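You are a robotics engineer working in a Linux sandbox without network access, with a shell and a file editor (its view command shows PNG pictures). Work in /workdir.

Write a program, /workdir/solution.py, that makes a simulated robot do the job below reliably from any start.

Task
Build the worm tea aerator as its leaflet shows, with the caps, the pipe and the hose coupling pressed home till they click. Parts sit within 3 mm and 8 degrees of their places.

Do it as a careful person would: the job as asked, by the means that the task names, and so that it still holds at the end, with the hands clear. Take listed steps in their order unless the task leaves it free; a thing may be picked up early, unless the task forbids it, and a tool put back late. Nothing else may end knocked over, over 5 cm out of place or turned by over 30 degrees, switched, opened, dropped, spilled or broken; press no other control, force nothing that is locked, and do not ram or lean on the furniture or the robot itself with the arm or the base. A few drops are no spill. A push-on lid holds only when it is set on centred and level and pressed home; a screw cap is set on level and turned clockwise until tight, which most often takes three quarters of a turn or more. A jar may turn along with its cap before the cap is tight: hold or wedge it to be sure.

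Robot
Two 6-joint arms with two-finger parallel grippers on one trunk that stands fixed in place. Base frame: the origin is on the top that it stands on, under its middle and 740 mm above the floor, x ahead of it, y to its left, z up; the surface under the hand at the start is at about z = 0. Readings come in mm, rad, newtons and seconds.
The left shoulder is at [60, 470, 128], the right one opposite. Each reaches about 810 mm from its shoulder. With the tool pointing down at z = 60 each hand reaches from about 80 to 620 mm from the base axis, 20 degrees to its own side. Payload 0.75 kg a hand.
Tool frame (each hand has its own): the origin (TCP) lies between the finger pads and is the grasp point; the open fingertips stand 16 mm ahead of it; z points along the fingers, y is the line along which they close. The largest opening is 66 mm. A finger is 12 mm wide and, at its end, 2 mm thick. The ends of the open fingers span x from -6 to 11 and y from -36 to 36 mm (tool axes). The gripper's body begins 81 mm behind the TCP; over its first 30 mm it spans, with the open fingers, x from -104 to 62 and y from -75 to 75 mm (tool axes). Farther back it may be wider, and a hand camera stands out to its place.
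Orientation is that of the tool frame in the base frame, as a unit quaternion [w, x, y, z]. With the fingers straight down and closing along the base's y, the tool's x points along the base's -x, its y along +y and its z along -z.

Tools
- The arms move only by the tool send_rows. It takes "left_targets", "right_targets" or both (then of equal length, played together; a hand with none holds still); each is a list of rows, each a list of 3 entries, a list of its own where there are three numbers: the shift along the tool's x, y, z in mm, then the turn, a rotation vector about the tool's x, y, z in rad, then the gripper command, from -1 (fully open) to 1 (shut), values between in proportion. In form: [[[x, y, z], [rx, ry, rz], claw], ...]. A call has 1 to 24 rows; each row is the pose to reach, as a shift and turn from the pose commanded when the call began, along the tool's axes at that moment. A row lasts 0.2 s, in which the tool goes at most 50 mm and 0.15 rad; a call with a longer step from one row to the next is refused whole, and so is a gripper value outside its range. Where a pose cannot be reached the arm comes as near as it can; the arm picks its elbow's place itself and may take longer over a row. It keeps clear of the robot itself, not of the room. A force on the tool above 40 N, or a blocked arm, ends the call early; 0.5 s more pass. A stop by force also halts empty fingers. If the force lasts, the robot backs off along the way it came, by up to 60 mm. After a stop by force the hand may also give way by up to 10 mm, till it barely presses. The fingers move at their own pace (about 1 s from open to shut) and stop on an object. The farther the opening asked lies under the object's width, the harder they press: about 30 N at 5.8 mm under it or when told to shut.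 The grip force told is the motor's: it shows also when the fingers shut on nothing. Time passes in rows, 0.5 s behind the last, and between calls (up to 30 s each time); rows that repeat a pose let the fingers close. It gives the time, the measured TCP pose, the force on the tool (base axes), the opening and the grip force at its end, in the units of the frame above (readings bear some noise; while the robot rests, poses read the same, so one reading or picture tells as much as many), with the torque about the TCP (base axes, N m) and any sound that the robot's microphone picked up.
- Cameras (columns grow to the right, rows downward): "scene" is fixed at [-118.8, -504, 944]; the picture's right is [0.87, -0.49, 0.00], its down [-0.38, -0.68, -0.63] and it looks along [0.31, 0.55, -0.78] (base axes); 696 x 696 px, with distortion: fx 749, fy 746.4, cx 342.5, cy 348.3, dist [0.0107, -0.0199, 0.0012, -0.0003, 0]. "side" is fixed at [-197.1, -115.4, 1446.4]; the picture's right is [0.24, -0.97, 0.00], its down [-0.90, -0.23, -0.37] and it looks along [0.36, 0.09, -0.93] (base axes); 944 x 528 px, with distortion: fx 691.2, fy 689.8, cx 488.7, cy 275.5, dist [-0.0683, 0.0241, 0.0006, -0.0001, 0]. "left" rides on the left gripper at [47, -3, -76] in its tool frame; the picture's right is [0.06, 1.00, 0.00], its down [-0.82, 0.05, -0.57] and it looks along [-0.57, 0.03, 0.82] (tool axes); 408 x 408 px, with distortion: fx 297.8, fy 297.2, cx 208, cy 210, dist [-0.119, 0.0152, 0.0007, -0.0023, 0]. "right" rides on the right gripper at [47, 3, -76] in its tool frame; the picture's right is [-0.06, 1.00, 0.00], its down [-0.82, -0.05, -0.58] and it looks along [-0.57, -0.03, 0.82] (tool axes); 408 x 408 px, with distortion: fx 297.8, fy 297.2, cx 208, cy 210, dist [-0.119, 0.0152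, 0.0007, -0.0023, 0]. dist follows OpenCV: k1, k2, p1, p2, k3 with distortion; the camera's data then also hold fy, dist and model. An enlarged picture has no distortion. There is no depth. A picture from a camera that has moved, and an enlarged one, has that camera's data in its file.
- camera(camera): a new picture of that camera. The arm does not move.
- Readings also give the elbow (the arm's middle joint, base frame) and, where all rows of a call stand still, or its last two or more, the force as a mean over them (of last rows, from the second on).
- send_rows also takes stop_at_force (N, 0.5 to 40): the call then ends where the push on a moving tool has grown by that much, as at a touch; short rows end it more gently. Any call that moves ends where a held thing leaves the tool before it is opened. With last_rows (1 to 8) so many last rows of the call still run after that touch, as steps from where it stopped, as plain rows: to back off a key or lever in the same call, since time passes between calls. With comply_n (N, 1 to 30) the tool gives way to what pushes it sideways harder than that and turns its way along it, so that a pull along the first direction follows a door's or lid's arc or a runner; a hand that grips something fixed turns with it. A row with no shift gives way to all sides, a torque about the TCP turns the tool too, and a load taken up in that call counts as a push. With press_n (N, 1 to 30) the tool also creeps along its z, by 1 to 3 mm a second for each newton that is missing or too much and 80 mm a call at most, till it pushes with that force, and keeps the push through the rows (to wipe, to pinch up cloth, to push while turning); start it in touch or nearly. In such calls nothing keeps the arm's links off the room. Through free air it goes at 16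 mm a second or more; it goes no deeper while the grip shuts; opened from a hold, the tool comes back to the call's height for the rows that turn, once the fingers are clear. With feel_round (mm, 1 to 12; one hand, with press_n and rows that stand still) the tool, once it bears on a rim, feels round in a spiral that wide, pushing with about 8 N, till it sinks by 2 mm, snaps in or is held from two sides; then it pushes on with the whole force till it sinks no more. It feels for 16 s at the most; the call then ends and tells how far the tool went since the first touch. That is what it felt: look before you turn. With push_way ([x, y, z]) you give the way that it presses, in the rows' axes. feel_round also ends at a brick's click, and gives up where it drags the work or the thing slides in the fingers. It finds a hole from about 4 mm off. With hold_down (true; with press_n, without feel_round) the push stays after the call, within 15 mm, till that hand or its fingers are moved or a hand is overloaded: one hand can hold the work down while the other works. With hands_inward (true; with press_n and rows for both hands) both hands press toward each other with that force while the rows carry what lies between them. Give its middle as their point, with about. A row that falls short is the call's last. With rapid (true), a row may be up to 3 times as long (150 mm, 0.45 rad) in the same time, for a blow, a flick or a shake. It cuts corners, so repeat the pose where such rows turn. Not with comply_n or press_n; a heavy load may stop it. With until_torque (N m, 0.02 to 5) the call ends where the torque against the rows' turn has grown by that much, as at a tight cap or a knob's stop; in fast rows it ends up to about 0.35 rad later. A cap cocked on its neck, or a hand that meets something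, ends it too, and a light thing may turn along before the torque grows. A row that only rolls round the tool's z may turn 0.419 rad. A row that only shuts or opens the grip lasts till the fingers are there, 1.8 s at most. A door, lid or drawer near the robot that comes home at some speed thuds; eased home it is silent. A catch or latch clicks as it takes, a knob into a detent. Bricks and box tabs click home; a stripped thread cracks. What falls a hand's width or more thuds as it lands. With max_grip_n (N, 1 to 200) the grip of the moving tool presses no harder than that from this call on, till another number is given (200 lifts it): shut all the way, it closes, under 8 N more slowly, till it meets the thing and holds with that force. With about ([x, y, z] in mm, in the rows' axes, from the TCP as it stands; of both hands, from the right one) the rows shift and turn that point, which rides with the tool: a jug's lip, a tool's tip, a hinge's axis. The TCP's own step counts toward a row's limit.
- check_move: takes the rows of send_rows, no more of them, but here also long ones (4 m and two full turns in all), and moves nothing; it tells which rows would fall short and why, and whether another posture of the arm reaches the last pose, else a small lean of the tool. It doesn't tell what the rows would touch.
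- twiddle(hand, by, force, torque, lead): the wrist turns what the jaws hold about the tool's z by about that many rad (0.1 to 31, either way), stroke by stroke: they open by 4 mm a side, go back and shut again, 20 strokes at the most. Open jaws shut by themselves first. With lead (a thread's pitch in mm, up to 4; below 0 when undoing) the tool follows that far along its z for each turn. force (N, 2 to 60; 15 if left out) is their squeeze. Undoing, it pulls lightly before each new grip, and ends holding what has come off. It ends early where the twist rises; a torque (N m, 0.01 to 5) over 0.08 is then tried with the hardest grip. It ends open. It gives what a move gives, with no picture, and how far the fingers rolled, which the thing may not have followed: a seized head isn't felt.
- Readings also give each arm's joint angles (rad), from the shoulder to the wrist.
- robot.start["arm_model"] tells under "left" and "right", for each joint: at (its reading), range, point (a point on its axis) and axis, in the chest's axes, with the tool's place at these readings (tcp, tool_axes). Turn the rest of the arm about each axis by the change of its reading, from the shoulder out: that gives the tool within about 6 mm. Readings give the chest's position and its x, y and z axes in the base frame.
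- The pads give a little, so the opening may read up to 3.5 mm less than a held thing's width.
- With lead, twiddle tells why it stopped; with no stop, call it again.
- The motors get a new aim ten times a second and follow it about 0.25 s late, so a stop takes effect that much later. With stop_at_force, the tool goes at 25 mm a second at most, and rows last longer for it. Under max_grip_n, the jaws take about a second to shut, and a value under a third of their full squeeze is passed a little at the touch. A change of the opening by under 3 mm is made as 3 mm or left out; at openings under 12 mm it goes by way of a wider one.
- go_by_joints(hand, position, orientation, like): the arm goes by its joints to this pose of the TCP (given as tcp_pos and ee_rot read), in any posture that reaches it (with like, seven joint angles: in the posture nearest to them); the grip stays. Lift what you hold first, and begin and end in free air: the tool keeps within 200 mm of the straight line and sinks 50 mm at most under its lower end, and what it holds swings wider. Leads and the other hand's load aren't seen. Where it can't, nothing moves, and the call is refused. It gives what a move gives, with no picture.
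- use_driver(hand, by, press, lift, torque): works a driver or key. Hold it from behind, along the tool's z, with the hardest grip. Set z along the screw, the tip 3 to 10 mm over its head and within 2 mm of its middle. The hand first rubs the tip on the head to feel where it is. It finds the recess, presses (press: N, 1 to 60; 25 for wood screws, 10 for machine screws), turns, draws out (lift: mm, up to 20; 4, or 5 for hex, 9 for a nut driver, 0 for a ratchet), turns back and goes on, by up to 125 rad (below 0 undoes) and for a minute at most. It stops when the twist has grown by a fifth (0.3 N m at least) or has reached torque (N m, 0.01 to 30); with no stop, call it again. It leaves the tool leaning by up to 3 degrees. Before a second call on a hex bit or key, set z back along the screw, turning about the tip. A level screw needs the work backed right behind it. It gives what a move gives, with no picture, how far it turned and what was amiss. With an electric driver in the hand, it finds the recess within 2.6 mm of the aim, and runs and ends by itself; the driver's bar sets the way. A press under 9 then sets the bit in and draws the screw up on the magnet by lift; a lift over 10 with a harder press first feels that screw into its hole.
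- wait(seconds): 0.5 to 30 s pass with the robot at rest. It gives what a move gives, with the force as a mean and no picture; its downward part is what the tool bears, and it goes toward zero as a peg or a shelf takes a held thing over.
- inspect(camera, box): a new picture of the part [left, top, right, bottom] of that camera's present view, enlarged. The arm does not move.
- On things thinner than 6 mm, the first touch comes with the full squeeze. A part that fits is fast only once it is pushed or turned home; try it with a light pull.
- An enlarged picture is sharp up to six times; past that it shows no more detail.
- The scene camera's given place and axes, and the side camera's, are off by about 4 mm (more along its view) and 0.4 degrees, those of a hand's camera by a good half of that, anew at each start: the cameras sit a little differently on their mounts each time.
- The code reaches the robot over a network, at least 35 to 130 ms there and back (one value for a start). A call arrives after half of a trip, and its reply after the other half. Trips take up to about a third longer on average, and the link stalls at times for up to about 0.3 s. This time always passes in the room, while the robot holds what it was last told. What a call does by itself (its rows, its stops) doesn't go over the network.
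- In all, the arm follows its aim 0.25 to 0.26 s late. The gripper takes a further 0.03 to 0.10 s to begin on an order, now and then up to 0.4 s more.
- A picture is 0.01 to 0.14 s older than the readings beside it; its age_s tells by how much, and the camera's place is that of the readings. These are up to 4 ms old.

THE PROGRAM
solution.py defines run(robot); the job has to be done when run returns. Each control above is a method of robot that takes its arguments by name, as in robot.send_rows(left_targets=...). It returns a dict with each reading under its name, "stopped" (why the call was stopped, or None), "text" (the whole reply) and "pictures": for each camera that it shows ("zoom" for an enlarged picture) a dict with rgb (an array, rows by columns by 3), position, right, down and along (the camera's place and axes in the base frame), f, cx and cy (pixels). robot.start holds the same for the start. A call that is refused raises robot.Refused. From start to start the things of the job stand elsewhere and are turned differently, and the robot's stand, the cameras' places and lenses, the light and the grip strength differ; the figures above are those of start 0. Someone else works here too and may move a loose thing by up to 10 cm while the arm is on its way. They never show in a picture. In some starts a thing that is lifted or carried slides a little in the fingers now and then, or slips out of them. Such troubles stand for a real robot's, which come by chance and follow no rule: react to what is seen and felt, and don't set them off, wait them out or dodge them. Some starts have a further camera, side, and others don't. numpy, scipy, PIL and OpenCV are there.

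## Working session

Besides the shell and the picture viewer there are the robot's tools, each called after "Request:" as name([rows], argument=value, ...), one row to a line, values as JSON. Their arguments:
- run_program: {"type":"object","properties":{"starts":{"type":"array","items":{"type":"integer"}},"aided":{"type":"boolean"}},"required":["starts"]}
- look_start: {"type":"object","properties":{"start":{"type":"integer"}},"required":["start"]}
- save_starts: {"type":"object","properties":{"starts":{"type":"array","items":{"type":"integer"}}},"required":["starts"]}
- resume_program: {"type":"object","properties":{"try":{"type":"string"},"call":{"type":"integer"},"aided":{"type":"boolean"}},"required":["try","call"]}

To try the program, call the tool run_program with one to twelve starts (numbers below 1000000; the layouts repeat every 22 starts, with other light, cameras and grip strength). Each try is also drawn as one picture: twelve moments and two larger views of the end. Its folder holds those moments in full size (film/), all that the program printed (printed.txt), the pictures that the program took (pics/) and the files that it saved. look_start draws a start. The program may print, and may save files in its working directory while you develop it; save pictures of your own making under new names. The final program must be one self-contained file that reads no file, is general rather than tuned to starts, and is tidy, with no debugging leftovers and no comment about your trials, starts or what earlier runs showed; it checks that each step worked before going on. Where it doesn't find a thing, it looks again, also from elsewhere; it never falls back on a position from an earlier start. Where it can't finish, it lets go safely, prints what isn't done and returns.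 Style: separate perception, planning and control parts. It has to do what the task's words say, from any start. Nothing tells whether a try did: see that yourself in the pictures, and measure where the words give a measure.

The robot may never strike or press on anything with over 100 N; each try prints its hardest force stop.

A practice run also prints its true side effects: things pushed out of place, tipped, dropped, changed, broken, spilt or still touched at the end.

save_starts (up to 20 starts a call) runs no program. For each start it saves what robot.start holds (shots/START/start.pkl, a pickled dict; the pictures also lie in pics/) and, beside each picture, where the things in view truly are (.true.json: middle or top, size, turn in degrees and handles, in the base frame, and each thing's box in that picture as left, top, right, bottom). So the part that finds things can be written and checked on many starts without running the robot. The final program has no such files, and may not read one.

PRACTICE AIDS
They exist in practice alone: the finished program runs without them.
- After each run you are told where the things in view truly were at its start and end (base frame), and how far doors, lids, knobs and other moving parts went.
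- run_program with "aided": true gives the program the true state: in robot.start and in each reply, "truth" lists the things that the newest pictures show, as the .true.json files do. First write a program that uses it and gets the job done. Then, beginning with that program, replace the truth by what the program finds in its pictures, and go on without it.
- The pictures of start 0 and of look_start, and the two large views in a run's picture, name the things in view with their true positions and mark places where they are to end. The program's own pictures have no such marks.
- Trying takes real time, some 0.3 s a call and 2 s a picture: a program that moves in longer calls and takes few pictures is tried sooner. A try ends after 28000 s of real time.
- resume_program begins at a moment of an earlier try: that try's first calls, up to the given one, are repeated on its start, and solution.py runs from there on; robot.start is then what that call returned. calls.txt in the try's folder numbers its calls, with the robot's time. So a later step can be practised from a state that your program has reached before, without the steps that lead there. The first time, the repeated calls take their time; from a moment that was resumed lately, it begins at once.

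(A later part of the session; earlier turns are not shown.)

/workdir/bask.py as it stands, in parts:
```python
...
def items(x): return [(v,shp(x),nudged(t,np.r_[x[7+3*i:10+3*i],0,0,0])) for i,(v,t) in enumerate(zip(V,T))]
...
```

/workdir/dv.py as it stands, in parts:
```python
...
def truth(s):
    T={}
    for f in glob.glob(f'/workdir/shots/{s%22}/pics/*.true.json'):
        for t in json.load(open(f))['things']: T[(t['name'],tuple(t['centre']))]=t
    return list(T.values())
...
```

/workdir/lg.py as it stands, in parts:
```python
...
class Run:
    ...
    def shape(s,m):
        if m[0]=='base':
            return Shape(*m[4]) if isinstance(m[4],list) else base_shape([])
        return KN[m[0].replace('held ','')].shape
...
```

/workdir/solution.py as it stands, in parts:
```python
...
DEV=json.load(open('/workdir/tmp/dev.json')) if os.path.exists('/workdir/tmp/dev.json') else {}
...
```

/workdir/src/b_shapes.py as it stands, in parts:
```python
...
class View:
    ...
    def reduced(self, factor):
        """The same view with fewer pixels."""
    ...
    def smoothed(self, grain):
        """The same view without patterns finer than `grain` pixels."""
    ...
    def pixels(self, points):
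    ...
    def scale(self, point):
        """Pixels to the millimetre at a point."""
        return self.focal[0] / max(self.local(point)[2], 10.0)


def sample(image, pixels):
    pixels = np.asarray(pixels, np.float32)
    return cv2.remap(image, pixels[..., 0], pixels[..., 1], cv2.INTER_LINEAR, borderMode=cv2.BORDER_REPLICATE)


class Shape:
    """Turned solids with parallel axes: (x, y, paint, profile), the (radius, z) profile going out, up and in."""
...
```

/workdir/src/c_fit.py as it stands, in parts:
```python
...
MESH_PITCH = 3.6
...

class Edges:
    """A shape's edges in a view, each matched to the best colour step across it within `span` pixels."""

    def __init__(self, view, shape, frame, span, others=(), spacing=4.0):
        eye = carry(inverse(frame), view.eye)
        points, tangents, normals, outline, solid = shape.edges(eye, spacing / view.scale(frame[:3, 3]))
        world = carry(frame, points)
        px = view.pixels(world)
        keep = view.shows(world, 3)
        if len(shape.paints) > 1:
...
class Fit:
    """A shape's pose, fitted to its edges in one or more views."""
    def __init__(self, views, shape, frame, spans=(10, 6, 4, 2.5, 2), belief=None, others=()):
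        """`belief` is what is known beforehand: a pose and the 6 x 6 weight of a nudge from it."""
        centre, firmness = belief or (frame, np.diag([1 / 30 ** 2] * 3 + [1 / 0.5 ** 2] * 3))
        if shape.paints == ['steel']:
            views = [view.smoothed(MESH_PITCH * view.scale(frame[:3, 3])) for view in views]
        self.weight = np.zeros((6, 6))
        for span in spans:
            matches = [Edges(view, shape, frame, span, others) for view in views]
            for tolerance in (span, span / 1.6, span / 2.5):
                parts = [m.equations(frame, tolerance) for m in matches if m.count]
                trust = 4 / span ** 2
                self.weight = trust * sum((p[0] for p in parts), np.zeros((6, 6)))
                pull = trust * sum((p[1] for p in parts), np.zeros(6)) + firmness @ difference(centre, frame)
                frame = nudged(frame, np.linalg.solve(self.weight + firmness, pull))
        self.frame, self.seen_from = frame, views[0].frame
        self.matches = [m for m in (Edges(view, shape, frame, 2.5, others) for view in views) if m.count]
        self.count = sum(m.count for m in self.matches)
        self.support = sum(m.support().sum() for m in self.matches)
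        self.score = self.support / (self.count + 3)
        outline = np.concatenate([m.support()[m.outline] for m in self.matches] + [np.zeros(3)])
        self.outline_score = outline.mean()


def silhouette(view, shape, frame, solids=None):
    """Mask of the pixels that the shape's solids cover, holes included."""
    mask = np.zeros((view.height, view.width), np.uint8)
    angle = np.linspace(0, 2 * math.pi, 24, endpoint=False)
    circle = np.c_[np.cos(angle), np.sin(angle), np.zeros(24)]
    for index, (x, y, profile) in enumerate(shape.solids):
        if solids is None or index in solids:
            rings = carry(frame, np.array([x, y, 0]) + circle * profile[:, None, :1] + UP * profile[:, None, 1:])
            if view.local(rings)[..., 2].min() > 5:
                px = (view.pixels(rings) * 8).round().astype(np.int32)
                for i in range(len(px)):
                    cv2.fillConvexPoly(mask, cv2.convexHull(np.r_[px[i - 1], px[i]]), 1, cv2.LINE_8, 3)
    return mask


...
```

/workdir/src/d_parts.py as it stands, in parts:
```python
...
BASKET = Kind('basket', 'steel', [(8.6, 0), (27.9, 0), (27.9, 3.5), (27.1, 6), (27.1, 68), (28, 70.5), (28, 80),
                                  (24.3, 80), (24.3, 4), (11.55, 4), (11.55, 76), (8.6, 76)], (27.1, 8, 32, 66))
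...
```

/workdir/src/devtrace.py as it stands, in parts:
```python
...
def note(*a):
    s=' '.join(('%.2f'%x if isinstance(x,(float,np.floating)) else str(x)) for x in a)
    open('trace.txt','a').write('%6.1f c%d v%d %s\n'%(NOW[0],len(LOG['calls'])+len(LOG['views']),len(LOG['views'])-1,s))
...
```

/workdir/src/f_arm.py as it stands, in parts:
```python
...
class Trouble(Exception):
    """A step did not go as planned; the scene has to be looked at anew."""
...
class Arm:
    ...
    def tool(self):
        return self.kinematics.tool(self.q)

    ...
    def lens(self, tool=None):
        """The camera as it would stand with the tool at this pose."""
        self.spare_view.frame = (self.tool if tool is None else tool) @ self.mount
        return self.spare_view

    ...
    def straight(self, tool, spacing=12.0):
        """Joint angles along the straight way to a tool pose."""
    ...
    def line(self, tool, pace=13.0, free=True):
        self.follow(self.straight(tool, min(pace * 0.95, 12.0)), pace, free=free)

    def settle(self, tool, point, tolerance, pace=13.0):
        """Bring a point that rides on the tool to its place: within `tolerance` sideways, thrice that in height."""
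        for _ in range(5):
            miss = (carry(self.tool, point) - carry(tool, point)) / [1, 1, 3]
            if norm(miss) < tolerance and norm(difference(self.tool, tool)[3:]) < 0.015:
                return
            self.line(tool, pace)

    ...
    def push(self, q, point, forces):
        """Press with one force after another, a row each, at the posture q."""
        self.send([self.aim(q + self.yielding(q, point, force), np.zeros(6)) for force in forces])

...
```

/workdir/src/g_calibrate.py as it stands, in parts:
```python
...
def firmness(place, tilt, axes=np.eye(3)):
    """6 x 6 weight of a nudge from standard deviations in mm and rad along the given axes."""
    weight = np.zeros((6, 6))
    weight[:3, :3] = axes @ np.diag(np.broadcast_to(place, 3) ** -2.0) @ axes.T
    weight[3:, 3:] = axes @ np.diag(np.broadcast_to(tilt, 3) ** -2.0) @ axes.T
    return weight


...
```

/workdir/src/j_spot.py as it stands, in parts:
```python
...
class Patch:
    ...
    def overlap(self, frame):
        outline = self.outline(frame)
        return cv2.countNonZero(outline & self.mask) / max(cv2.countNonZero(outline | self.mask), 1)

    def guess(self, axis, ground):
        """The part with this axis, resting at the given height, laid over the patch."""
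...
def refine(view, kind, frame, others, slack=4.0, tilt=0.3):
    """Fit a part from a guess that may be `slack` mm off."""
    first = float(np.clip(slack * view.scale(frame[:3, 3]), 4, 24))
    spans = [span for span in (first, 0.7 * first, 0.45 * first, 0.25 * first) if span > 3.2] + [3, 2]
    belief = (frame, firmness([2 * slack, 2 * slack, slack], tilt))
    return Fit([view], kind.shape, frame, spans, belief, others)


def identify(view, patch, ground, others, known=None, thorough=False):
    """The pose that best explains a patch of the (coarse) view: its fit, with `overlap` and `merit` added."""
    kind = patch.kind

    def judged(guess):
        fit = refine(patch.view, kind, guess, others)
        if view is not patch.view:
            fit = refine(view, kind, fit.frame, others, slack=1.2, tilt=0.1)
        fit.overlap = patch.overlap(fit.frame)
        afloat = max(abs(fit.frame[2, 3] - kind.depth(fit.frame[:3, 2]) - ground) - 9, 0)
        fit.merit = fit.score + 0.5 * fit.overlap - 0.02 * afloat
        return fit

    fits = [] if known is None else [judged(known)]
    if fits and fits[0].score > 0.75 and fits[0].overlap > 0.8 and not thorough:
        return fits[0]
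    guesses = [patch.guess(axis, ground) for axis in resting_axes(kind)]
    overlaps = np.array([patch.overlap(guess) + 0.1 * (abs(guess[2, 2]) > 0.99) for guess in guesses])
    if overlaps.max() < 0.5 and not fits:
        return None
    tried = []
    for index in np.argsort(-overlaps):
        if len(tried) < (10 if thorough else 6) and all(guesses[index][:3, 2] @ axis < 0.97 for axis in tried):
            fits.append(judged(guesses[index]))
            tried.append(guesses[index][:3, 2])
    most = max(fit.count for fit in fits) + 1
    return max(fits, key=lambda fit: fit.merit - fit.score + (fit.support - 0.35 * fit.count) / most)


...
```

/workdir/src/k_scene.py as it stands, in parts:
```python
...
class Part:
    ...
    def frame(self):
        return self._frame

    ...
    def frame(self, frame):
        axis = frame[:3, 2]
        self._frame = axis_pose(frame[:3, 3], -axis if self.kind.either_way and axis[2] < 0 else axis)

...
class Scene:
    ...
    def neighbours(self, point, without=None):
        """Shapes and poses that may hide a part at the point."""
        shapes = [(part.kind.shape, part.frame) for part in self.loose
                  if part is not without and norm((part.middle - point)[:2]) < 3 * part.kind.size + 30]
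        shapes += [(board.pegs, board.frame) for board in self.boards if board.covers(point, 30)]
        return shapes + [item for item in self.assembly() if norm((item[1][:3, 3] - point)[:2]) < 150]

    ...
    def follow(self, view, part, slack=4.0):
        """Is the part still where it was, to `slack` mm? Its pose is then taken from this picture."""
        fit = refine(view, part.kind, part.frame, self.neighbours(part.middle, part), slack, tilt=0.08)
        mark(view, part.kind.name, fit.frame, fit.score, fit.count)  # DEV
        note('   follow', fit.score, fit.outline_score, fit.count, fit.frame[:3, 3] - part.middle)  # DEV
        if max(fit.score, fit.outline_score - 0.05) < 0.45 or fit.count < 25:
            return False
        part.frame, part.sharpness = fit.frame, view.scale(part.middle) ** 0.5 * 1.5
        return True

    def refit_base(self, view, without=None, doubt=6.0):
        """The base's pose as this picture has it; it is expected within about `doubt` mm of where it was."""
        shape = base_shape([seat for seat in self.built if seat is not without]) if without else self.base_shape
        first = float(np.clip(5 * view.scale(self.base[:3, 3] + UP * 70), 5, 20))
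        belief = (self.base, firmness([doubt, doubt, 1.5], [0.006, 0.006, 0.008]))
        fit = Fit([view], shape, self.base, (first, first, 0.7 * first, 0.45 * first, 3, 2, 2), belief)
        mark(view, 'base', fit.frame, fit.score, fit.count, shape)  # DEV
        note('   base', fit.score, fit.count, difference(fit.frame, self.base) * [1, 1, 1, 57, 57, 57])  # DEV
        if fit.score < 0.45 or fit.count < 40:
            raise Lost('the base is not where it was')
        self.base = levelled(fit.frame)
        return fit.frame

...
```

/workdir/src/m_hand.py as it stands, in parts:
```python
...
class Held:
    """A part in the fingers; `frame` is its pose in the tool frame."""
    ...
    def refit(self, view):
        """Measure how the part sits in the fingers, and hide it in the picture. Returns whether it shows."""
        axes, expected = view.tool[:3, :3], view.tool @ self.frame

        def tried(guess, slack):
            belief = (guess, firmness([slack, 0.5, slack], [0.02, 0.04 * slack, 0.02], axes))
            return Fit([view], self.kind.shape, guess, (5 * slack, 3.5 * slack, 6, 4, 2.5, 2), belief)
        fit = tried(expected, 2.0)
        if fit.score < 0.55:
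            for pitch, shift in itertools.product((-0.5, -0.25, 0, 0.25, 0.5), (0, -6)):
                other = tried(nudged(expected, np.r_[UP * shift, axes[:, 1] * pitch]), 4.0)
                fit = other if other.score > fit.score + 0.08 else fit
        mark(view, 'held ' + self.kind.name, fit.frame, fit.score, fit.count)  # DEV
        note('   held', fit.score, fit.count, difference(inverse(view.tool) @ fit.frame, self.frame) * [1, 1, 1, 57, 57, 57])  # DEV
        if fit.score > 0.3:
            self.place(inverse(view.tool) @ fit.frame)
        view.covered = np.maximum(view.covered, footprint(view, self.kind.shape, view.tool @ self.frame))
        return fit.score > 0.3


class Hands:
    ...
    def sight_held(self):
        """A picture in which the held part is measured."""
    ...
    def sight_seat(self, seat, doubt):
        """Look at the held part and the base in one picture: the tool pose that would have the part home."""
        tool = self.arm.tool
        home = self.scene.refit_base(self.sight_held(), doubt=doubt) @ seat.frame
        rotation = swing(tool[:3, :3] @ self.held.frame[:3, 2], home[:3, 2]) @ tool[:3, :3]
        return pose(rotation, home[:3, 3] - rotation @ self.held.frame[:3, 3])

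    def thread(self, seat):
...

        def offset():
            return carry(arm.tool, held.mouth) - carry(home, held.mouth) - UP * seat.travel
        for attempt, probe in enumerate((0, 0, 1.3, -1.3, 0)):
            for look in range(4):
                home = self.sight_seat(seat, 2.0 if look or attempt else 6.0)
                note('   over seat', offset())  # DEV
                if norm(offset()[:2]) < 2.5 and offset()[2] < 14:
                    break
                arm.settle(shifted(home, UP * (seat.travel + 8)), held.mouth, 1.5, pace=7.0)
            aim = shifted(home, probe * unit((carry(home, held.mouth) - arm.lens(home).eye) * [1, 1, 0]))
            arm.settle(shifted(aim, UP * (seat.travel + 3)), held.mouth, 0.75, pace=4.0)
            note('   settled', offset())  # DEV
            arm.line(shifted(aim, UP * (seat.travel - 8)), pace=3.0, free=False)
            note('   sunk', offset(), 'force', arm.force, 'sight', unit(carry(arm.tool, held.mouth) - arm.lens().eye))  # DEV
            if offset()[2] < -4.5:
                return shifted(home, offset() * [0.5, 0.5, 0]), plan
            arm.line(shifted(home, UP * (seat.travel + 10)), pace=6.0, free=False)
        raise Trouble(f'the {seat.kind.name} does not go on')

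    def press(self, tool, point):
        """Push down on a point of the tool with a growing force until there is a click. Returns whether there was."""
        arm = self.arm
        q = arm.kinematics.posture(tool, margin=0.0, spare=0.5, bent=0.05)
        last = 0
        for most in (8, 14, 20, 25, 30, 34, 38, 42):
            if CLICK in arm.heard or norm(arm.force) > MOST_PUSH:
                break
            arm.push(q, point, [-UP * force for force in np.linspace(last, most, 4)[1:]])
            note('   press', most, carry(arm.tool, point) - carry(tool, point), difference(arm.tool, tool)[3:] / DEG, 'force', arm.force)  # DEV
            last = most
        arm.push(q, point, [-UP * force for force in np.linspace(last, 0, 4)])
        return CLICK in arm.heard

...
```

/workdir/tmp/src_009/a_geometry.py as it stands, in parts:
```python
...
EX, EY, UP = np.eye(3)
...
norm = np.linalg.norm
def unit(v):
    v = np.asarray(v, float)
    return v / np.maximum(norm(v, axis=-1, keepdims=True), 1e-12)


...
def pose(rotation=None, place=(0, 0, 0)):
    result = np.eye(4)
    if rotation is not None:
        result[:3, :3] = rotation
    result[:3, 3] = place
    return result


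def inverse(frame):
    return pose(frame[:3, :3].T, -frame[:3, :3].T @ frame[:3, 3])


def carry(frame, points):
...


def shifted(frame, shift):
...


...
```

View /workdir/tmp/m.png

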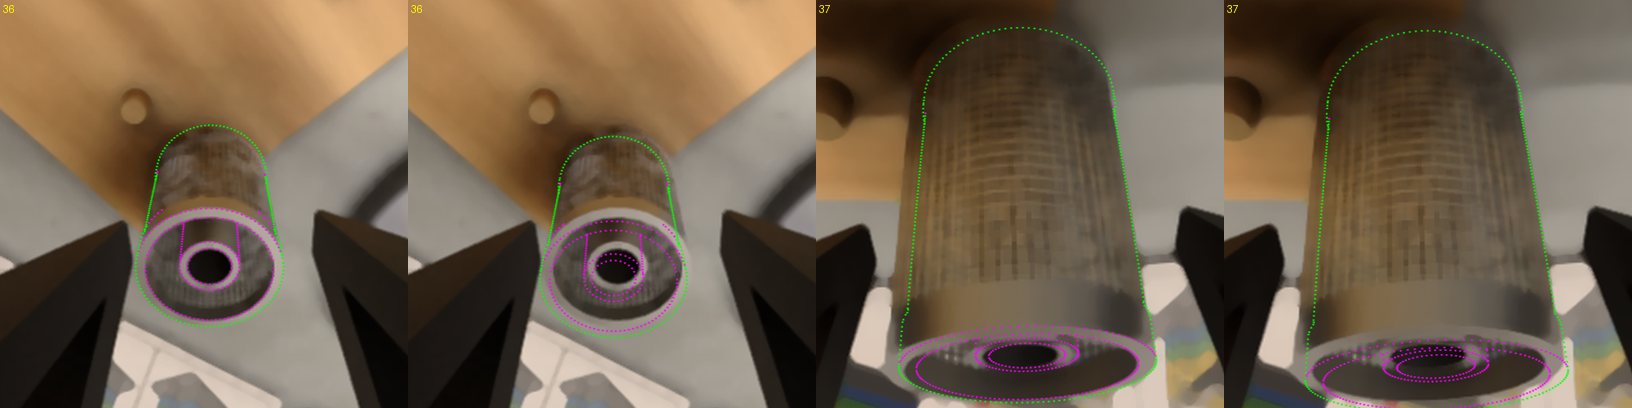

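```bash
cd /workdir && python3 - <<'E'
import re
p='src/c_fit.py'; s=open(p).read()
s=s.replace('''        if shape.paints == ['steel']:
            views = [view.smoothed(MESH_PITCH * view.scale(frame[:3, 3])) for view in views]
        self.weight''','''        views = [without_mesh(view, shape, frame) for view in views]
        self.weight''')
s=s.replace('''class Edges:
''','''def without_mesh(view, shape, frame):
    """The view as it suits a fit: the holes of a wire mesh are filled in."""
    return view.smoothed(MESH_PITCH * view.scale(frame[:3, 3])) if shape.paints == ['steel'] else view


class Edges:
''')
s=s.replace('''def silhouette(''','''def alignments(view, shape, frame, reach, others=(), count=4):
    """Shifts of the frame by up to `reach` mm that lay the shape's edges best on those of the picture."""
    place = frame[:3, 3]
    view = without_mesh(view, shape, frame).reduced(2.0 / view.scale(place))
    slopes = [cv2.Sobel(view.tone, cv2.CV_32F, *order, scale=0.25) / (view.tone.mean(2, keepdims=True) + 40)
              for order in ((1, 0), (0, 1))]
    steps = np.arange(-int(reach * view.scale(place)) - 1, int(reach * view.scale(place)) + 2)
    shifts, found = np.stack(np.meshgrid(steps, steps), -1).reshape(-1, 1, 2), []
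    for depth in np.linspace(-reach, reach, 5):
        moved = shifted(frame, unit(place - view.eye) * depth)
        edges = Edges(view, shape, moved, 2, others, spacing=3.0)
        if edges.count < 10:
            continue
        px = view.pixels(carry(moved, edges.points)) + shifts
        contrast = norm(sum(sample(slope, px) * edges.across[:, k, None] for k, slope in enumerate(slopes)), axis=-1)
        total = (contrast / (contrast + 0.1)).mean(1).reshape(len(steps), -1).astype(np.float32)
        for index in np.flatnonzero(total == cv2.dilate(total, np.ones((3, 3), np.uint8))):
            found.append((total.flat[index], shifted(moved, view.frame[:3, :2] @ shifts[index, 0] / view.scale(place))))
    return [moved for _, moved in sorted(found, key=lambda item: -item[0])[:count]]


def silhouette(''')
open(p,'w').write(s)
E
cat > tmp/b4.py <<'E'
import sys,time; sys.path.insert(0,'/workdir')
from lg import *
for s in (0,1,3,4):
    R=Run('012_start%d'%s); T=[t for t in truth(s) if t['name']=='mesh basket'][0]; c=np.array(T['centre'],float)
    for i,e in enumerate(R.L['views']):
        if i<26: continue
        for m in e['marks']:
            if m[0]=='basket' and m[1][2,3]<70 and len(m)==4 or m[0]=='basket' and len(m)==6 and norm(e['frame'][:3,3]-c)<260:
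                v=R.view(i); t=time.time(); g=pose(m[1][:3,:3],[*m[1][:2,3],49]); A=alignments(v,BASKET.shape,g,6); t1=time.time()-t
                F=[refine(v,BASKET,a,[],1.5,.08) for a in A]
                print(s,i,'%.2f %.2f'%(t1,time.time()-t),*['| %.2f %s'%(f.score,(f.frame[:3,3]-c).round(1)) for f in F])
            if m[0]=='held basket':
                v=R.view(i); t=time.time(); A=alignments(v,BASKET.shape,m[1],6); t1=time.time()-t; ax=v.tool[:3,:3]
                F=[Fit([v],BASKET.shape,a,(6,4,2.5,2),(a,firmness([2,1,2],[.02,.08,.02],ax))) for a in A]
                print(s,i,'%.2f %.2f held'%(t1,time.time()-t),*['| %.2f %s'%(f.score,carry(inverse(v.tool)@f.frame,BASKET.mouth).round(1)) for f in F])
E
python3 tmp/b4.py
```

```text
0 36 0.05 0.09 | 0.81 [-0.2  1.   0.8] | 0.79 [0.2 1.3 0.3] | 0.80 [-0.5  0.8  1.4] | 0.76 [ 0.7  1.7 -0.5]
0 37 0.20 0.24 | 0.59 [-0.4  0.7  1.3] | 0.59 [-0.3  0.7  1.2] | 0.43 [ 7.3 -1.4 -1.5] | 0.46 [ 3.5 -0.3 -0.3]
0 38 0.05 0.13 held | 0.67 [20.8  0.4 29.7] | 0.48 [17.2  1.3 31.6] | 0.57 [13.6  3.1 33.4] | 0.53 [14.9 -3.6 32.7]
0 39 0.05 0.12 held | 0.66 [20.7  0.  29.1] | 0.43 [17.6  0.3 30.9] | 0.41 [18.4 -0.1 28.4] | 0.55 [11.5 -4.7 34. ]
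0 40 0.05 0.10 held | 0.55 [20.8  0.3 29.7] | 0.41 [17.3 -2.  31.6] | 0.38 [20.9  0.7 26.6] | 0.42 [17.9 -0.  31.4]
0 41 0.05 0.12 held | 0.62 [20.7  0.4 29.2] | 0.54 [17.1  1.8 31.5] | 0.51 [13.6  3.2 33.3] | 0.38 [18.8 -1.1 30.8]
0 42 0.05 0.13 held | 0.70 [20.9  0.4 29.8] | 0.53 [17.9 -0.8 31.4] | 0.49 [17.7  0.7 31.5] | 0.55 [13.6  3.1 33.3]
0 43 0.05 0.13 held | 0.67 [20.9  0.4 29.8] | 0.60 [17.   1.7 31.6] | 0.44 [18.2 -0.9 31.2] | 0.58 [13.8  3.  33.7]
0 44 0.05 0.12 held | 0.62 [20.5  0.3 30.3] | 0.46 [17.7 -0.7 32.1] | 0.44 [17.2  0.8 32.4] | 0.57 [13.9  2.9 34.1]
0 45 0.05 0.12 held | 0.49 [20.6  0.2 30.8] | 0.44 [17.8  0.2 32.4] | 0.47 [11.4  3.9 36. ] | 0.44 [18.2 -0.3 32.4]
1 36 0.05 0.08 | 0.74 [-5.  -1.2 -1.8] | 0.73 [-5.3 -1.4 -1.2] | 0.71 [-4.6 -0.8 -2.5] | 0.65 [-6.9 -3.   0.5]
1 37 0.16 0.20 | 0.44 [-6.5 -1.  -0.9] | 0.54 [-6.  -1.1 -0.8] | 0.47 [ 2.1  0.4 -3. ] | 0.47 [ 2.5  0.4 -3.1]
1 38 0.15 0.20 | 0.46 [-6.4 -1.2 -0.8] | 0.53 [-5.9 -1.3 -0.7] | 0.50 [-1.5 -0.4 -2.1] | 0.45 [ 5.2  0.8 -4. ]
1 39 0.05 0.12 held | 0.38 [11.9  4.3 26.5] | 0.33 [15.5  3.2 26.8] | 0.44 [14.8  4.5 32.6] | 0.47 [11.1  5.2 29.4]
1 40 0.05 0.13 held | 0.42 [11.4  4.4 26.1] | 0.36 [15.2  3.2 26.6] | 0.45 [14.6  4.6 32.7] | 0.48 [11.   5.4 29.5]
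3 38 0.05 0.09 | 0.73 [-0.8  0.7 -1.2] | 0.73 [-1.2  0.4 -0.5] | 0.70 [-0.2  1.  -2. ] | 0.72 [-1.7  0.1  0.2]
3 39 0.16 0.21 | 0.54 [-1.2  0.7  0.2] | 0.54 [-1.6  0.7  0.3] | 0.49 [ 2.6  0.9 -1.2] | 0.55 [-0.7  0.5  0. ]
3 40 0.05 0.13 held | 0.49 [15.5 -0.3 31.1] | 0.49 [15.6  1.6 31.1] | 0.61 [18.3  0.9 29.5] | 0.62 [13.4 -3.  32.4]
3 41 0.05 0.13 held | 0.61 [18.3  0.9 29.5] | 0.54 [15.1 -0.3 31.4] | 0.49 [15.9  1.1 31. ] | 0.60 [13.3 -2.8 32.4]
3 42 0.06 0.14 held | 0.53 [15.1 -0.5 31.4] | 0.61 [18.3  1.  29.5] | 0.58 [15.2 -1.5 31.4] | 0.59 [13.2 -2.9 32.5]
3 43 0.06 0.12 held | 0.43 [17.1  0.9 36.7] | 0.34 [16.5  1.1 28.8] | 0.35 [18.6  4.2 35.2] | 0.38 [14.6  1.1 37.9]
4 38 0.05 0.09 | 0.73 [-1.9  1.7  1.9] | 0.71 [-1.   2.7  0.7] | 0.70 [-0.4  3.4 -0.2] | 0.71 [-2.6  1.   2.9]
4 39 0.16 0.21 | 0.46 [-1.7  1.5  2.5] | 0.59 [-0.6  1.4  2.5] | 0.47 [-1.6  1.4  3.8] | 0.49 [1.4 2.  2.4]
4 40 0.05 0.11 held | 0.54 [15.9  2.1 29.9] | 0.60 [19.2  0.8 28.2] | 0.51 [14.4  2.8 30.8] | 0.39 [16.5  0.7 22.1]
4 41 0.05 0.11 held | 0.46 [16.8  1.  29.5] | 0.63 [19.3  0.7 28.2] | 0.52 [14.8  2.5 30.6] | 0.51 [15.  -2.2 30.5]
4 42 0.05 0.13 held | 0.35 [15.   1.7 23.9] | 0.27 [16.5  2.5 38.1] | 0.28 [16.   1.6 27.3] | 0.29 [16.1  0.1 38.4]
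```

```bash
cd /workdir && cat > tmp/b5.py <<'E'
import sys,time; sys.path.insert(0,'/workdir')
from lg import *
import c_fit
def sh(p): return Shape((0,0,'steel',np.array(p,float)-[0,40]))
V={'now':BASKET.shape,
'steps':sh([(8.6, 0), (27.9, 0), (27.9, 3.5), (27.1, 3.6), (27.1, 70.4), (28, 70.5), (28, 80),(24.3, 80), (24.3, 4), (11.55, 4), (11.55, 76), (8.6, 76)]),
'half':sh([(8.6, 0), (27.9, 0), (27.9, 3.5), (27.1, 4.2), (27.1, 69.8), (28, 70.5), (28, 80),(24.3, 80), (24.3, 4), (11.55, 4), (11.55, 76), (8.6, 76)])}
for s,ii in ((0,(38,40,43,45)),(1,(39,)),(3,(40,42)),(4,(40,41))):
    R=Run('012_start%d'%s)
    for i in ii:
        v=R.view(i); m=[m for m in v.marks if m[0]=='held basket'][0]; ax=v.tool[:3,:3]
        H=Held(BASKET,inverse(v.tool)@m[1]); H.frame[1,3]=0.3; g=v.tool@H.frame
        for name,S in V.items():
          for pitch in (3.6,5.0):
            c_fit.MESH_PITCH=pitch
            F=[]
            for dx,dz in itertools.product((-3,0,3,6),(-8,-4,0,4)):
                a=shifted(g,g[:3,0]*dx*np.sign(g[:3,0]@(v.eye-g[:3,3]))+g[:3,2]*dz)
                F.append(Fit([v],S,a,(7,5,3,2),(a,firmness([2,.5,2],[.02,.08,.02],ax))))
            F.sort(key=lambda f:-f.score); U=[]
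            for f in F:
                if all(norm(carry(f.frame,BASKET.mouth)-carry(u.frame,BASKET.mouth))>1.2 for u in U): U.append(f)
            print(s,i,name,pitch,*['| %.2f %s'%(f.score,carry(inverse(v.tool)@f.frame,BASKET.mouth).round(1)) for f in U[:3]])
E
python3 tmp/b5.py
```

```text
0 38 now 3.6 | 0.70 [20.5  0.4 29.3] | 0.47 [16.   0.3 32.5] | 0.47 [17.5  0.7 31.1]
0 38 now 5.0 | 0.69 [20.6  0.4 29.3] | 0.54 [17.3  0.8 31. ] | 0.36 [21.7  0.7 32.1]
0 38 steps 3.6 | 0.49 [20.8  0.4 29.9] | 0.42 [16.   0.5 32.5] | 0.40 [23.1 -0.2 29.3]
0 38 steps 5.0 | 0.41 [20.7  0.4 29.6] | 0.36 [22.6 -0.2 28.9] | 0.33 [17.6  0.7 31. ]
0 38 half 3.6 | 0.47 [20.9  0.4 29.9] | 0.40 [16.   0.4 32.5] | 0.38 [17.7  0.7 31.4]
0 38 half 5.0 | 0.42 [20.7  0.4 29.7] | 0.33 [17.9  0.6 31. ] | 0.32 [22.7 -0.2 28.8]
0 40 now 3.6 | 0.58 [20.6  0.2 29.4] | 0.45 [16.  -0.  32.4] | 0.42 [17.8  0.1 31.3]
0 40 now 5.0 | 0.49 [20.8  0.3 29.8] | 0.37 [20.8  1.1 25.5] | 0.36 [15.2  0.3 32.9]
0 40 steps 3.6 | 0.43 [20.9  0.2 29.9] | 0.38 [18.   0.1 31.6] | 0.38 [16.  -0.  32.4]
0 40 steps 5.0 | 0.35 [20.9  0.3 29.9] | 0.31 [18.   0.2 31.7] | 0.30 [15.2  0.1 32.8]
0 40 half 3.6 | 0.41 [21.   0.2 29.9] | 0.39 [17.9  0.  31.5] | 0.37 [16.2  0.3 32.5]
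0 40 half 5.0 | 0.33 [21.3  0.3 30.3] | 0.29 [24.5  1.  29.2] | 0.29 [15.2  0.3 32.9]
0 43 now 3.6 | 0.67 [20.6  0.4 29.3] | 0.52 [16.1  0.1 32.5] | 0.44 [17.5  0.8 31.4]
0 43 now 5.0 | 0.66 [20.6  0.3 29.3] | 0.51 [17.3  0.9 31.1] | 0.45 [14.9  0.4 33. ]
0 43 steps 3.6 | 0.49 [20.9  0.3 30. ] | 0.43 [16.   0.2 32.5] | 0.39 [23.1 -0.1 29.4]
0 43 steps 5.0 | 0.42 [20.7  0.3 29.7] | 0.37 [14.9  0.3 33. ] | 0.33 [22.8 -0.1 29.1]
0 43 half 3.6 | 0.47 [21.   0.4 30. ] | 0.38 [16.1  0.3 32.6] | 0.35 [23.  -0.1 29.3]
0 43 half 5.0 | 0.41 [20.7  0.3 29.7] | 0.35 [14.9  0.4 33. ] | 0.31 [17.8  1.3 31.3]
0 45 now 3.6 | 0.50 [20.6  0.1 30.8] | 0.44 [16.4 -0.3 33.2] | 0.44 [18.1 -0.2 32.4]
0 45 now 5.0 | 0.50 [20.7  0.2 30.9] | 0.48 [17.9 -0.4 32.3] | 0.42 [23.4 -0.8 29.3]
0 45 steps 3.6 | 0.44 [20.4 -0.  30.8] | 0.36 [22.5 -0.5 29.8] | 0.34 [16.4 -0.1 33.3]
0 45 steps 5.0 | 0.38 [20.2  0.  30.5] | 0.36 [22.3 -0.4 29.8] | 0.31 [18.1 -0.3 32.2]
0 45 half 3.6 | 0.43 [20.6  0.  30.7] | 0.35 [17.7 -0.2 31.8] | 0.35 [22.7 -0.5 30. ]
0 45 half 5.0 | 0.39 [20.6  0.2 30.8] | 0.35 [22.3 -0.4 29.9] | 0.27 [18.5 -0.  31.8]
1 39 now 3.6 | 0.43 [11.4  1.1 28.5] | 0.35 [25.9  0.9 29.5] | 0.35 [12.1  0.9 31.9]
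1 39 now 5.0 | 0.36 [16.1  0.5 35.2] | 0.33 [13.3  0.7 32.8] | 0.30 [16.4  0.4 30.9]
1 39 steps 3.6 | 0.38 [11.5  1.  28.5] | 0.36 [13.2  0.6 31.8] | 0.31 [19.4  1.6 22.8]
1 39 steps 5.0 | 0.31 [14.3  0.8 32.6] | 0.30 [12.4 -0.  27.8] | 0.28 [15.8  0.8 35.8]
1 39 half 3.6 | 0.36 [11.4  1.  28.5] | 0.32 [13.2  0.7 31.7] | 0.29 [14.5  0.3 26.9]
1 39 half 5.0 | 0.27 [15.8  0.7 35.6] | 0.25 [16.3  0.3 30.9] | 0.25 [13.5  0.8 32.7]
3 40 now 3.6 | 0.61 [18.3  0.9 29.5] | 0.56 [13.5  0.3 32.3] | 0.46 [15.9  0.4 30.9]
3 40 now 5.0 | 0.59 [18.3  0.8 29.5] | 0.50 [12.4  0.3 33. ] | 0.46 [15.7  0.2 31. ]
3 40 steps 3.6 | 0.50 [13.5  0.3 32.3] | 0.49 [18.3  0.8 29.5] | 0.41 [16.   0.3 31.4]
3 40 steps 5.0 | 0.48 [18.3  0.8 29.5] | 0.41 [13.7  0.6 32.2] | 0.33 [16.4  0.6 30.5]
3 40 half 3.6 | 0.49 [13.5  0.3 32.3] | 0.45 [18.3  0.9 29.5] | 0.38 [15.9  0.3 31.4]
3 40 half 5.0 | 0.43 [18.3  0.9 29.5] | 0.39 [12.8  0.4 32.7] | 0.31 [16.   0.5 31.2]
3 42 now 3.6 | 0.60 [18.3  0.9 29.5] | 0.56 [13.5  0.2 32.3] | 0.48 [15.8  0.4 31. ]
3 42 now 5.0 | 0.57 [18.3  0.8 29.5] | 0.53 [12.5  0.3 32.9] | 0.46 [20.4  0.3 28.3]
3 42 steps 3.6 | 0.48 [13.5  0.1 32.4] | 0.48 [18.3  0.8 29.5] | 0.39 [15.8  0.4 31.3]
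3 42 steps 5.0 | 0.45 [18.3  0.8 29.5] | 0.42 [13.5  0.4 32.4] | 0.38 [16.9  0.2 30.3]
3 42 half 3.6 | 0.47 [13.5  0.1 32.3] | 0.45 [18.3  0.9 29.5] | 0.37 [15.8  0.5 31.2]
3 42 half 5.0 | 0.42 [18.3  0.8 29.5] | 0.40 [12.9  0.4 32.7] | 0.35 [16.7  0.4 30.5]
4 40 now 3.6 | 0.59 [19.2  0.7 28.2] | 0.48 [14.4  0.6 30.8] | 0.47 [21.3  0.1 27.1]
4 40 now 5.0 | 0.55 [19.2  0.8 28.2] | 0.46 [13.7  0.3 31.2] | 0.43 [20.8  0.4 27.3]
4 40 steps 3.6 | 0.46 [19.2  0.7 28.2] | 0.40 [21.   0.2 27.2] | 0.35 [14.8  0.3 31.3]
4 40 steps 5.0 | 0.44 [19.2  0.8 28.1] | 0.37 [20.9  0.3 27.3] | 0.34 [13.7  0.3 31.2]
4 40 half 3.6 | 0.43 [19.2  0.8 28.2] | 0.39 [21.1  0.1 27.2] | 0.31 [14.7  0.4 31.2]
4 40 half 5.0 | 0.41 [19.2  0.9 28.1] | 0.35 [21.   0.3 27.2] | 0.35 [13.7  0.3 31.2]
4 41 now 3.6 | 0.62 [19.3  0.7 28.2] | 0.48 [14.4  0.4 30.9] | 0.47 [20.7  0.3 27.4]
4 41 now 5.0 | 0.57 [19.2  0.7 28.2] | 0.47 [20.7  0.3 27.4] | 0.44 [13.6 -0.  31.3]
4 41 steps 3.6 | 0.41 [20.9  0.2 27.4] | 0.41 [19.5  0.6 28.7] | 0.37 [14.7  0.  31.4]
4 41 steps 5.0 | 0.43 [19.2  0.7 28.2] | 0.40 [20.8  0.3 27.4] | 0.31 [19.   0.3 24.1]
4 41 half 3.6 | 0.47 [19.3  0.7 28.2] | 0.40 [20.9  0.2 27.4] | 0.32 [14.2  0.1 31.6]
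4 41 half 5.0 | 0.41 [19.3  0.8 28.2] | 0.37 [20.8  0.3 27.4] | 0.29 [13.9  0.1 31.7]
```

```bash
cd /workdir && for s in 0 1 3 4; do echo "== $s"; grep -E "take|settled|sunk|down|press|done|TROUBLE|heard" runs/012_start$s/trace.txt | cut -c1-150 | sed 's/  */ /g' | head -48; done | cut -d' ' -f4- | head -130
```

```text
v25 take pipe [ 368.96 -269.42 91.59] [0.01 0. 1. ] right lean 30.00 cost 0.40
v29 settled [ 0.51 -0.08 1.47]
v29 sunk [ 0.3 -0.79 -6.62] force [0.4 1.5 1.2] sight [ 0.22 0.4 -0.89]
v29 press 8 [0.25 0.07 1.5 ] [ 0.06 -0.04 -0.09] force [-3.1 -6. 4.5]
v29 press 14 [ 0.25 -0.03 1.2 ] [ 0.06 -0.04 -0.09] force [-3. -6.1 11. ]
v29 [right send_rows] heard: snap
v29 press 20 [ 0.3 -0.6 0.1] [-0.09 -0. -0.1 ] force [ 0.3 -1.7 19.1]
v29 down 0.00 [ 0.03 -0.57 0.21] force [ 1. 0.5 -1.9]
v30 done pipe True 1.09
v30 take collar [433.22 -73.12 10.81] [-0. 0.01 1. ] right lean 30.00 cost 0.84
v34 settled [-0.26 -0.3 2.55]
v34 sunk [ 0.05 0.01 -5.84] force [4.5 7.7 2.7] sight [ 0.38 0.7 -0.6 ]
v34 down 13.52 [ 0.59 0.7 17.09] force [2.6 4.5 2. ]
v35 done collar False 0.58
v35 take basket [ 327.04 -173.94 49. ] [-0. 0. 1.] right lean 30.00 cost 0.60
v38 TROUBLE Lost the base is not where it was
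v43 settled [ 0.14 -0.48 3.55]
v43 sunk [-0.24 -0.18 0.81] force [0.9 0.1 2.3] sight [ 0.34 0.64 -0.69]
v44 settled [-0.43 0.52 3.68]
v44 sunk [-0.28 0.68 -0.23] force [ 5.5 11.8 8.2] sight [ 0.35 0.64 -0.69]
v45 settled [0.4 1.45 2.6 ]
v45 sunk [ 0.82 1.34 -8.99] force [ 0.5 1.3 -3.3] sight [ 0.34 0.64 -0.69]
v45 down 0.00 [0.12 1.18 0.01] force [1.6 4.9 0.2]
v46 done basket False -0.26
v46 take lid [ 205.22 -206.66 18.46] [-0.32 0. 0.95] right lean 30.00 cost 0.55
v50 settled [ 0.08 -0.34 3.9 ]
v50 sunk [-0.09 0.29 -6.87] force [ 6.3 11. 2.8] sight [ 0.38 0.68 -0.63]
v50 down 0.00 [ 0.28 -0.7 0.57] force [-0.7 -2.3 -0.5]
v51 done lid False 0.76
v51 take coupling [ 214.35 -339.55 13.52] [-0.73 -0.68 0.02] right lean -90.00 cost 3.18
v55 set down [ 380.83 -399.69 13.05] [0.04 1. 0.01] force [ 1.1 -0.1 2.3]
v55 take coupling [ 380.83 -399.69 13.05] [0.04 1. 0.01] right lean 59.00 cost 3.79
v59 settled [-0.37 -0.14 2.69]
v59 sunk [ 1.36 -0.05 -4.96] force [2.4 2.5 2.7] sight [ 0.23 0.96 -0.15]
v59 press 8 [0.69 0.07 4.96] [ 0. -1.2 0.39] force [2.2 3.2 8.5]
v59 press 14 [ 0.91 -0.6 2.98] [-0.71 -2.03 0.83] force [-1.3 0.7 12.6]
v59 [right send_rows] heard: snap
v59 press 20 [ 1.06 -0.66 -1.53] [-1.32 -2.28 1.04] force [ 2.5 4.6 20.4]
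v59 down 0.00 [ 0.77 -0.19 -1.95] force [ 0.7 1.7 -1.7]
v60 done coupling True 0.53

v25 take pipe [ 394.88 -344.41 91.44] [ 0. -0.01 1. ] right lean 20.00 cost 0.35
v29 settled [0.48 0.77 0.55]
v29 sunk [-0.86 -0.61 -7.45] force [ 2.4 2.7 -0.2] sight [ 0.23 0.35 -0.91]
v29 press 8 [-0.07 0.22 1.43] [ 0.21 -0.19 -0.11] force [ 5.4 8.8 11.1]
v29 press 14 [-0.3 0.12 1.18] [-0.22 0.11 -0.06] force [-4.8 -5.6 9.8]
v29 [right send_rows] heard: snap
v29 press 20 [ 0.15 -0.16 -0.03] [-0.15 0.02 -0.17] force [ 3.8 5.5 22.2]
v29 down 0.00 [0.59 0.05 0.24] force [6.3 9.3 5.9]
v30 done pipe True 1.05
v30 take collar [ 414.9 -406.31 13.02] [-0.09 -0.4 0.91] right lean 30.00 cost 1.01
v34 settled [ 0.4 -0.5 4.15]
v34 sunk [ 0.88 -0.06 -8.44] force [ 0.8 -0.3 1.3] sight [ 0.44 0.68 -0.59]
v34 down 13.52 [-0.82 0.67 14.66] force [-1.5 -1.7 -0.5]
v35 done collar False -0.13
v35 take basket [ 425.01 -159.86 41.09] [0.01 0.01 1. ] right lean 30.00 cost 0.32
v40 settled [-0.2 -0.17 2.17]
v40 sunk [ 0.46 0.57 -8.34] force [ 2.3 4.5 -1.4] sight [ 0.4 0.6 -0.69]
v40 TROUBLE Bump stopped in row 11 (right hand): the force on the tool passed its limit at 46 N (the readings are from after the stop); th
v40 [right send_rows] heard: thud | stops so far: 1, the hardest at 46 N
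v43 done basket False 0.21
v43 take lid [ 247.41 -236.79 16.68] [-0.24 0.05 0.97] right lean 30.00 cost 0.58
v47 settled [-0.08 0.33 1.86]
v47 sunk [-0.42 -0.18 -9.94] force [ 0.5 1.1 -2.3] sight [ 0.44 0.66 -0.62]
v47 down 0.00 [-1.08 -0.6 0.77] force [-2. -2.9 0.4]
v48 done lid False 1.09
v48 take coupling [ 315.37 -284.69 20.39] [ 0.98 -0.2 0.02] right lean 45.00 cost 0.98
v52 settled [-0.43 -0.28 2.11]
v52 sunk [ 0.95 0.2 -3.18] force [3. 2.5 5.8] sight [ 0.51 0.78 -0.35]
v53 settled [0.51 0.15 3.63]
v53 sunk [ 1.04 0.57 -3.27] force [1.3 1.1 4.4] sight [ 0.51 0.79 -0.34]
v54 settled [1.14 1.14 3.93]
v54 sunk [ 1.11 1.02 -3.06] force [1.7 2.3 4.5] sight [ 0.53 0.8 -0.29]
v56 settled [-1.34 -1.3 2.46]
v56 sunk [ 0.46 -0.93 -4.43] force [-0.7 -1.2 1.3] sight [ 0.53 0.81 -0.24]
v58 settled [0.61 0.11 4.11]
v58 sunk [ 0.53 0.48 -2.58] force [0.7 2.3 3. ] sight [ 0.53 0.82 -0.23]
v58 TROUBLE Trouble the coupling does not go on
v59 set down [180.38 -99.07 13.04] [ 0.31 0.95 -0.04] force [0.9 0.3 2.2]
v59 take coupling [180.38 -99.07 13.04] [ 0.31 0.95 -0.04] right lean 45.00 cost 0.41
v63 settled [ 0.15 -0.53 1.52]
v63 sunk [ 0.65 0.51 -2.58] force [3.4 3.4 6.4] sight [ 0.52 0.77 -0.37]
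v64 settled [-0.72 -1.07 0.85]
v64 sunk [ 0.37 0.05 -3.36] force [-3. -4.1 1.6] sight [ 0.52 0.79 -0.32]
v65 settled [0.96 1.42 4.73]
v65 sunk [ 1.56 0.73 -2.76] force [-1.4 -1.8 0.4] sight [ 0.53 0.8 -0.29]
v66 settled [-0.76 -1.45 3.24]
v66 sunk [ 0.13 -0.86 -4.35] force [2.4 2.6 2.8] sight [ 0.54 0.81 -0.22]
v67 settled [-0.13 0.22 3.08]

v27 take pipe [ 402.65 -335.93 91.49] [ 0. -0.01 1. ] right lean 20.00 cost 0.08
v31 settled [-0.98 -0.15 2.28]
v31 sunk [-0.11 0.38 -6.82] force [1.5 3.8 0.9] sight [ 0.22 0.35 -0.91]
v31 press 8 [0.14 1.39 0.69] [ 0.26 -0.08 -0.17] force [1. 4.1 6. ]
v31 press 14 [-0.14 0.8 0.69] [ 0.21 0.02 -0.16] force [ 0.5 1.9 12.7]
v31 [right send_rows] heard: snap
v31 press 20 [-0.93 -0.09 -0.31] [-0.01 0.18 -0.22] force [-2.1 -3.6 14.7]
v31 down 0.00 [-0.83 -0.19 -0.21] force [ 1.9 4.2 -0.5]
v32 done pipe True 1.33
v32 take collar [ 270.58 -167.51 17.51] [-0.17 0.49 0.85] right lean 30.00 cost 0.73
v36 settled [-0.09 -0.28 3.66]
v36 sunk [ 0.56 -0.49 -8.38] force [1.5 0.5 1.1] sight [ 0.4 0.65 -0.64]
v36 down 13.52 [-0.31 0.5 15.34] force [-1.6 -2.1 -1. ]
v37 done collar False -0.25
v37 take basket [ 374.53 -262.36 47.65] [0.01 0.02 1. ] right lean 30.00 cost 0.40
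v41 settled [-0.05 -0.48 2.82]
v41 sunk [0.17 0.51 0.75] force [-2.6 -4.1 1.1] sight [ 0.39 0.62 -0.68]
v42 settled [0.46 0.1 4.28]
v42 sunk [ 0.11 -0.28 -3.43] force [-0.8 -1.8 -1.3] sight [ 0.39 0.61 -0.69]
v43 settled [0.91 1.25 2.73]
v43 sunk [ 0.54 0.77 -6.97] force [4.1 7.3 0.4] sight [ 0.38 0.6 -0.7 ]
v43 down 0.00 [0.55 1.87 3.35] force [1.1 4.7 0.5]
v44 done basket False -0.99
v44 take lid [ 213.65 -332.48 13.67] [-0.19 -0.08 0.98] right lean 20.00 cost 0.75
v48 settled [ 0.46 -0.28 3.35]
v48 sunk [-0.35 0.68 -7.33] force [3. 7.2 1.6] sight [ 0.35 0.56 -0.75]
v48 down 0.00 [-0.35 -0.04 1.87] force [-4.4 -6.8 -2.8]
v49 done lid False 0.80
v49 take coupling [ 201.34 -265.41 12.89] [0.98 0.13 0.14] right lean 38.00 cost 0.41
v54 settled [-0.13 0.12 2.93]
v54 sunk [ 0.52 1.37 -5.12] force [1.2 1.6 1.7] sight [ 0.46 0.75 -0.47]
v54 press 8 [0.42 1.19 5.09] [ 0.64 -0.11 -0.22] force [-0.1 0.3 6.6]
v54 press 14 [0.37 1.41 3.17] [ 0.4 -0.29 -0.05] force [ 2.9 4. 15.5]
v54 press 20 [0.14 1.15 2.26] [ 0.2 -0.24 -0.03] force [ 1.3 3. 18.4]
v54 [right send_rows] heard: snap
v54 press 25 [ 0.25 0.92 -1.45] [-0.26 -0.01 0.17] force [ 2.4 3.6 23. ]
v54 down 0.00 [ 0.57 1.15 -1.24] force [ 2.1 5.6 -0.9]
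v55 done coupling True 2.27
```

```bash
cd /workdir && python3 - <<'E'
def sub(p,a,b):
    s=open(p).read(); assert s.count(a)==1,(p,a,s.count(a)); open(p,'w').write(s.replace(a,b))
sub('src/j_spot.py','''def identify(''','''def polish(view, kind, fit, others, reach=6.0, loyalty=0.0):
    """The basket's rings lie so close that a fit may rest on the wrong ones: try shifted fits, at `loyalty` a mm."""
    start = fit.frame
    for _ in range(2 if kind is BASKET else 0):
        fits = [refine(view, kind, frame, others, 1.5, 0.1) for frame in alignments(view, kind.shape, fit.frame, reach, others)]
        fit = max([fit] + fits, key=lambda fit: fit.score - loyalty * norm(fit.frame[:3, 3] - start[:3, 3]))
    return fit


def identify(''')
sub('src/j_spot.py','''            fit = refine(view, kind, fit.frame, others, slack=1.2, tilt=0.1)
        fit.overlap''','''            fit = refine(view, kind, fit.frame, others, slack=1.2, tilt=0.1)
        if kind is BASKET and (guess is known or guess[2, 2] > 0.99):
            fits = [polish(view, kind, start, others) for start in (fit, refine(view, kind, guess, others, 1.5, 0.03))]
            fit = max(fits, key=lambda fit: fit.score)
        fit.overlap''')
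sub('src/j_spot.py','''    return max(fits, key=lambda fit: fit.merit - fit.score + (fit.support - 0.35 * fit.count) / most)''',
'''    best = max(fits, key=lambda fit: fit.merit - fit.score + (fit.support - 0.35 * fit.count) / most)
    return max(best, judged(best.frame, True), key=lambda fit: fit.merit) if kind is BASKET else best''')
sub('src/j_spot.py','''    def judged(guess):''','''    def judged(guess, likely):''')
sub('src/j_spot.py','''        if kind is BASKET and (guess is known or guess[2, 2] > 0.99):''','''        if kind is BASKET and likely:''')
sub('src/j_spot.py','''[judged(known)]''','''[judged(known, True)]''')
sub('src/j_spot.py','''fits.append(judged(guesses[index]))''','''fits.append(judged(guesses[index], index == 0))''')
sub('src/j_spot.py','''    overlaps = np.array([patch.overlap(guess) + 0.1 * (abs(guess[2, 2]) > 0.99) for guess in guesses])''',
'''    overlaps = np.array([patch.overlap(guess) + 0.1 * (abs(guess[2, 2]) > 0.99) for guess in guesses])''')
sub('src/k_scene.py','''        fit = refine(view, part.kind, part.frame, self.neighbours(part.middle, part), slack, tilt=0.08)
''','''        others = self.neighbours(part.middle, part)
        fit = refine(view, part.kind, part.frame, others, 1.5 if part.kind is BASKET else slack, tilt=0.08)
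        fit = polish(view, part.kind, fit, others, slack, loyalty=0.015)
''')
sub('src/k_scene.py','fit.count < 40:\n            raise Lost','fit.count < 20:\n            raise Lost')
sub('src/m_hand.py','''        fit = tried(expected, 2.0)
        if fit.score < 0.55:
''','''        fit = tried(expected, 2.0)
        if self.kind is BASKET:
            nearer = unit(np.cross(axes[:, 1], expected[:3, 2]))
            nearer *= np.sign(nearer @ (view.eye - expected[:3, 3]))
            fits = [tried(shifted(expected, nearer * a + expected[:3, 2] * b), 1.4) for a in (-3, 0, 3) for b in (-4, 0, 4)]
            fit = max(fits, key=lambda fit: fit.score + 0.01 * nearer @ fit.frame[:3, 3])
        if fit.score < (0.45 if self.kind is BASKET else 0.55):
''')
s=open('src/m_hand.py').read()
a=s.index("        def offset():"); b=s.index("    def press(self")
s=s[:a]+'''        def offset():
            return carry(arm.tool, held.mouth) - entry
        for attempt, probe in enumerate((0, 0, 1.5, -1.5, 3, -3)):
            for look in range(4):
                home = self.sight_seat(seat, 2.0 if look or attempt else 6.0)
                entry = carry(home, held.mouth) + UP * seat.travel
                note('   over seat', offset())  # DEV
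                if norm(offset()[:2]) < 2.5 + abs(probe) and 2 < offset()[2] < 14:
                    break
                arm.settle(shifted(home, UP * (seat.travel + 8)), held.mouth, 1.5, pace=7.0)
            aim = shifted(home, UP * seat.travel + probe * unit((entry - arm.lens(home).eye) * [1, 1, 0]))
            arm.settle(shifted(aim, UP * 3), held.mouth, 0.75, pace=4.0)
            note('   settled', offset())  # DEV
            arm.line(shifted(aim, -UP * 8), pace=3.0, free=False)
            note('   sunk', offset(), 'force', arm.force, 'sight', unit(carry(arm.tool, held.mouth) - arm.lens().eye))  # DEV
            if seat.clicks and -4.5 < offset()[2] < -1.5:
                arm.push(arm.straight(shifted(aim, -UP * 7))[-1], held.mouth, [-UP * force for force in (4, 8, 11, 11)])
                note('   pushed', offset(), 'force', arm.force)  # DEV
            if offset()[2] < -4.5 and not seat.clicks:
                self.sight_held()
                note('   seen', offset())  # DEV
            if offset()[2] < -4.5:
                return shifted(arm_home(), offset() * [0.5, 0.5, 0]), plan
            arm.line(shifted(home, UP * (seat.travel + 12)), pace=6.0, free=False)
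        raise Trouble(f'the {seat.kind.name} does not go on')

'''+s[b:]
s=s.replace("return shifted(arm_home(), offset() * [0.5, 0.5, 0]), plan","""sunk = entry[2] - seat.travel - carry(home, held.mouth)[2]
                return shifted(home, UP * sunk + (arm.tool @ inverse(home) @ np.r_[entry, 1] - np.r_[entry, 1])[:3] * [0.5, 0.5, 0]), plan""")
open('src/m_hand.py','w').write(s)
E
grep -n "sunk = entry" -B3 -A4 src/m_hand.py
```

```text
205-                self.sight_held()
206-                note('   seen', offset())  # DEV
207-            if offset()[2] < -4.5:
208:                sunk = entry[2] - seat.travel - carry(home, held.mouth)[2]
209-                return shifted(home, UP * sunk + (arm.tool @ inverse(home) @ np.r_[entry, 1] - np.r_[entry, 1])[:3] * [0.5, 0.5, 0]), plan
210-            arm.line(shifted(home, UP * (seat.travel + 12)), pace=6.0, free=False)
211-        raise Trouble(f'the {seat.kind.name} does not go on')
212-
```

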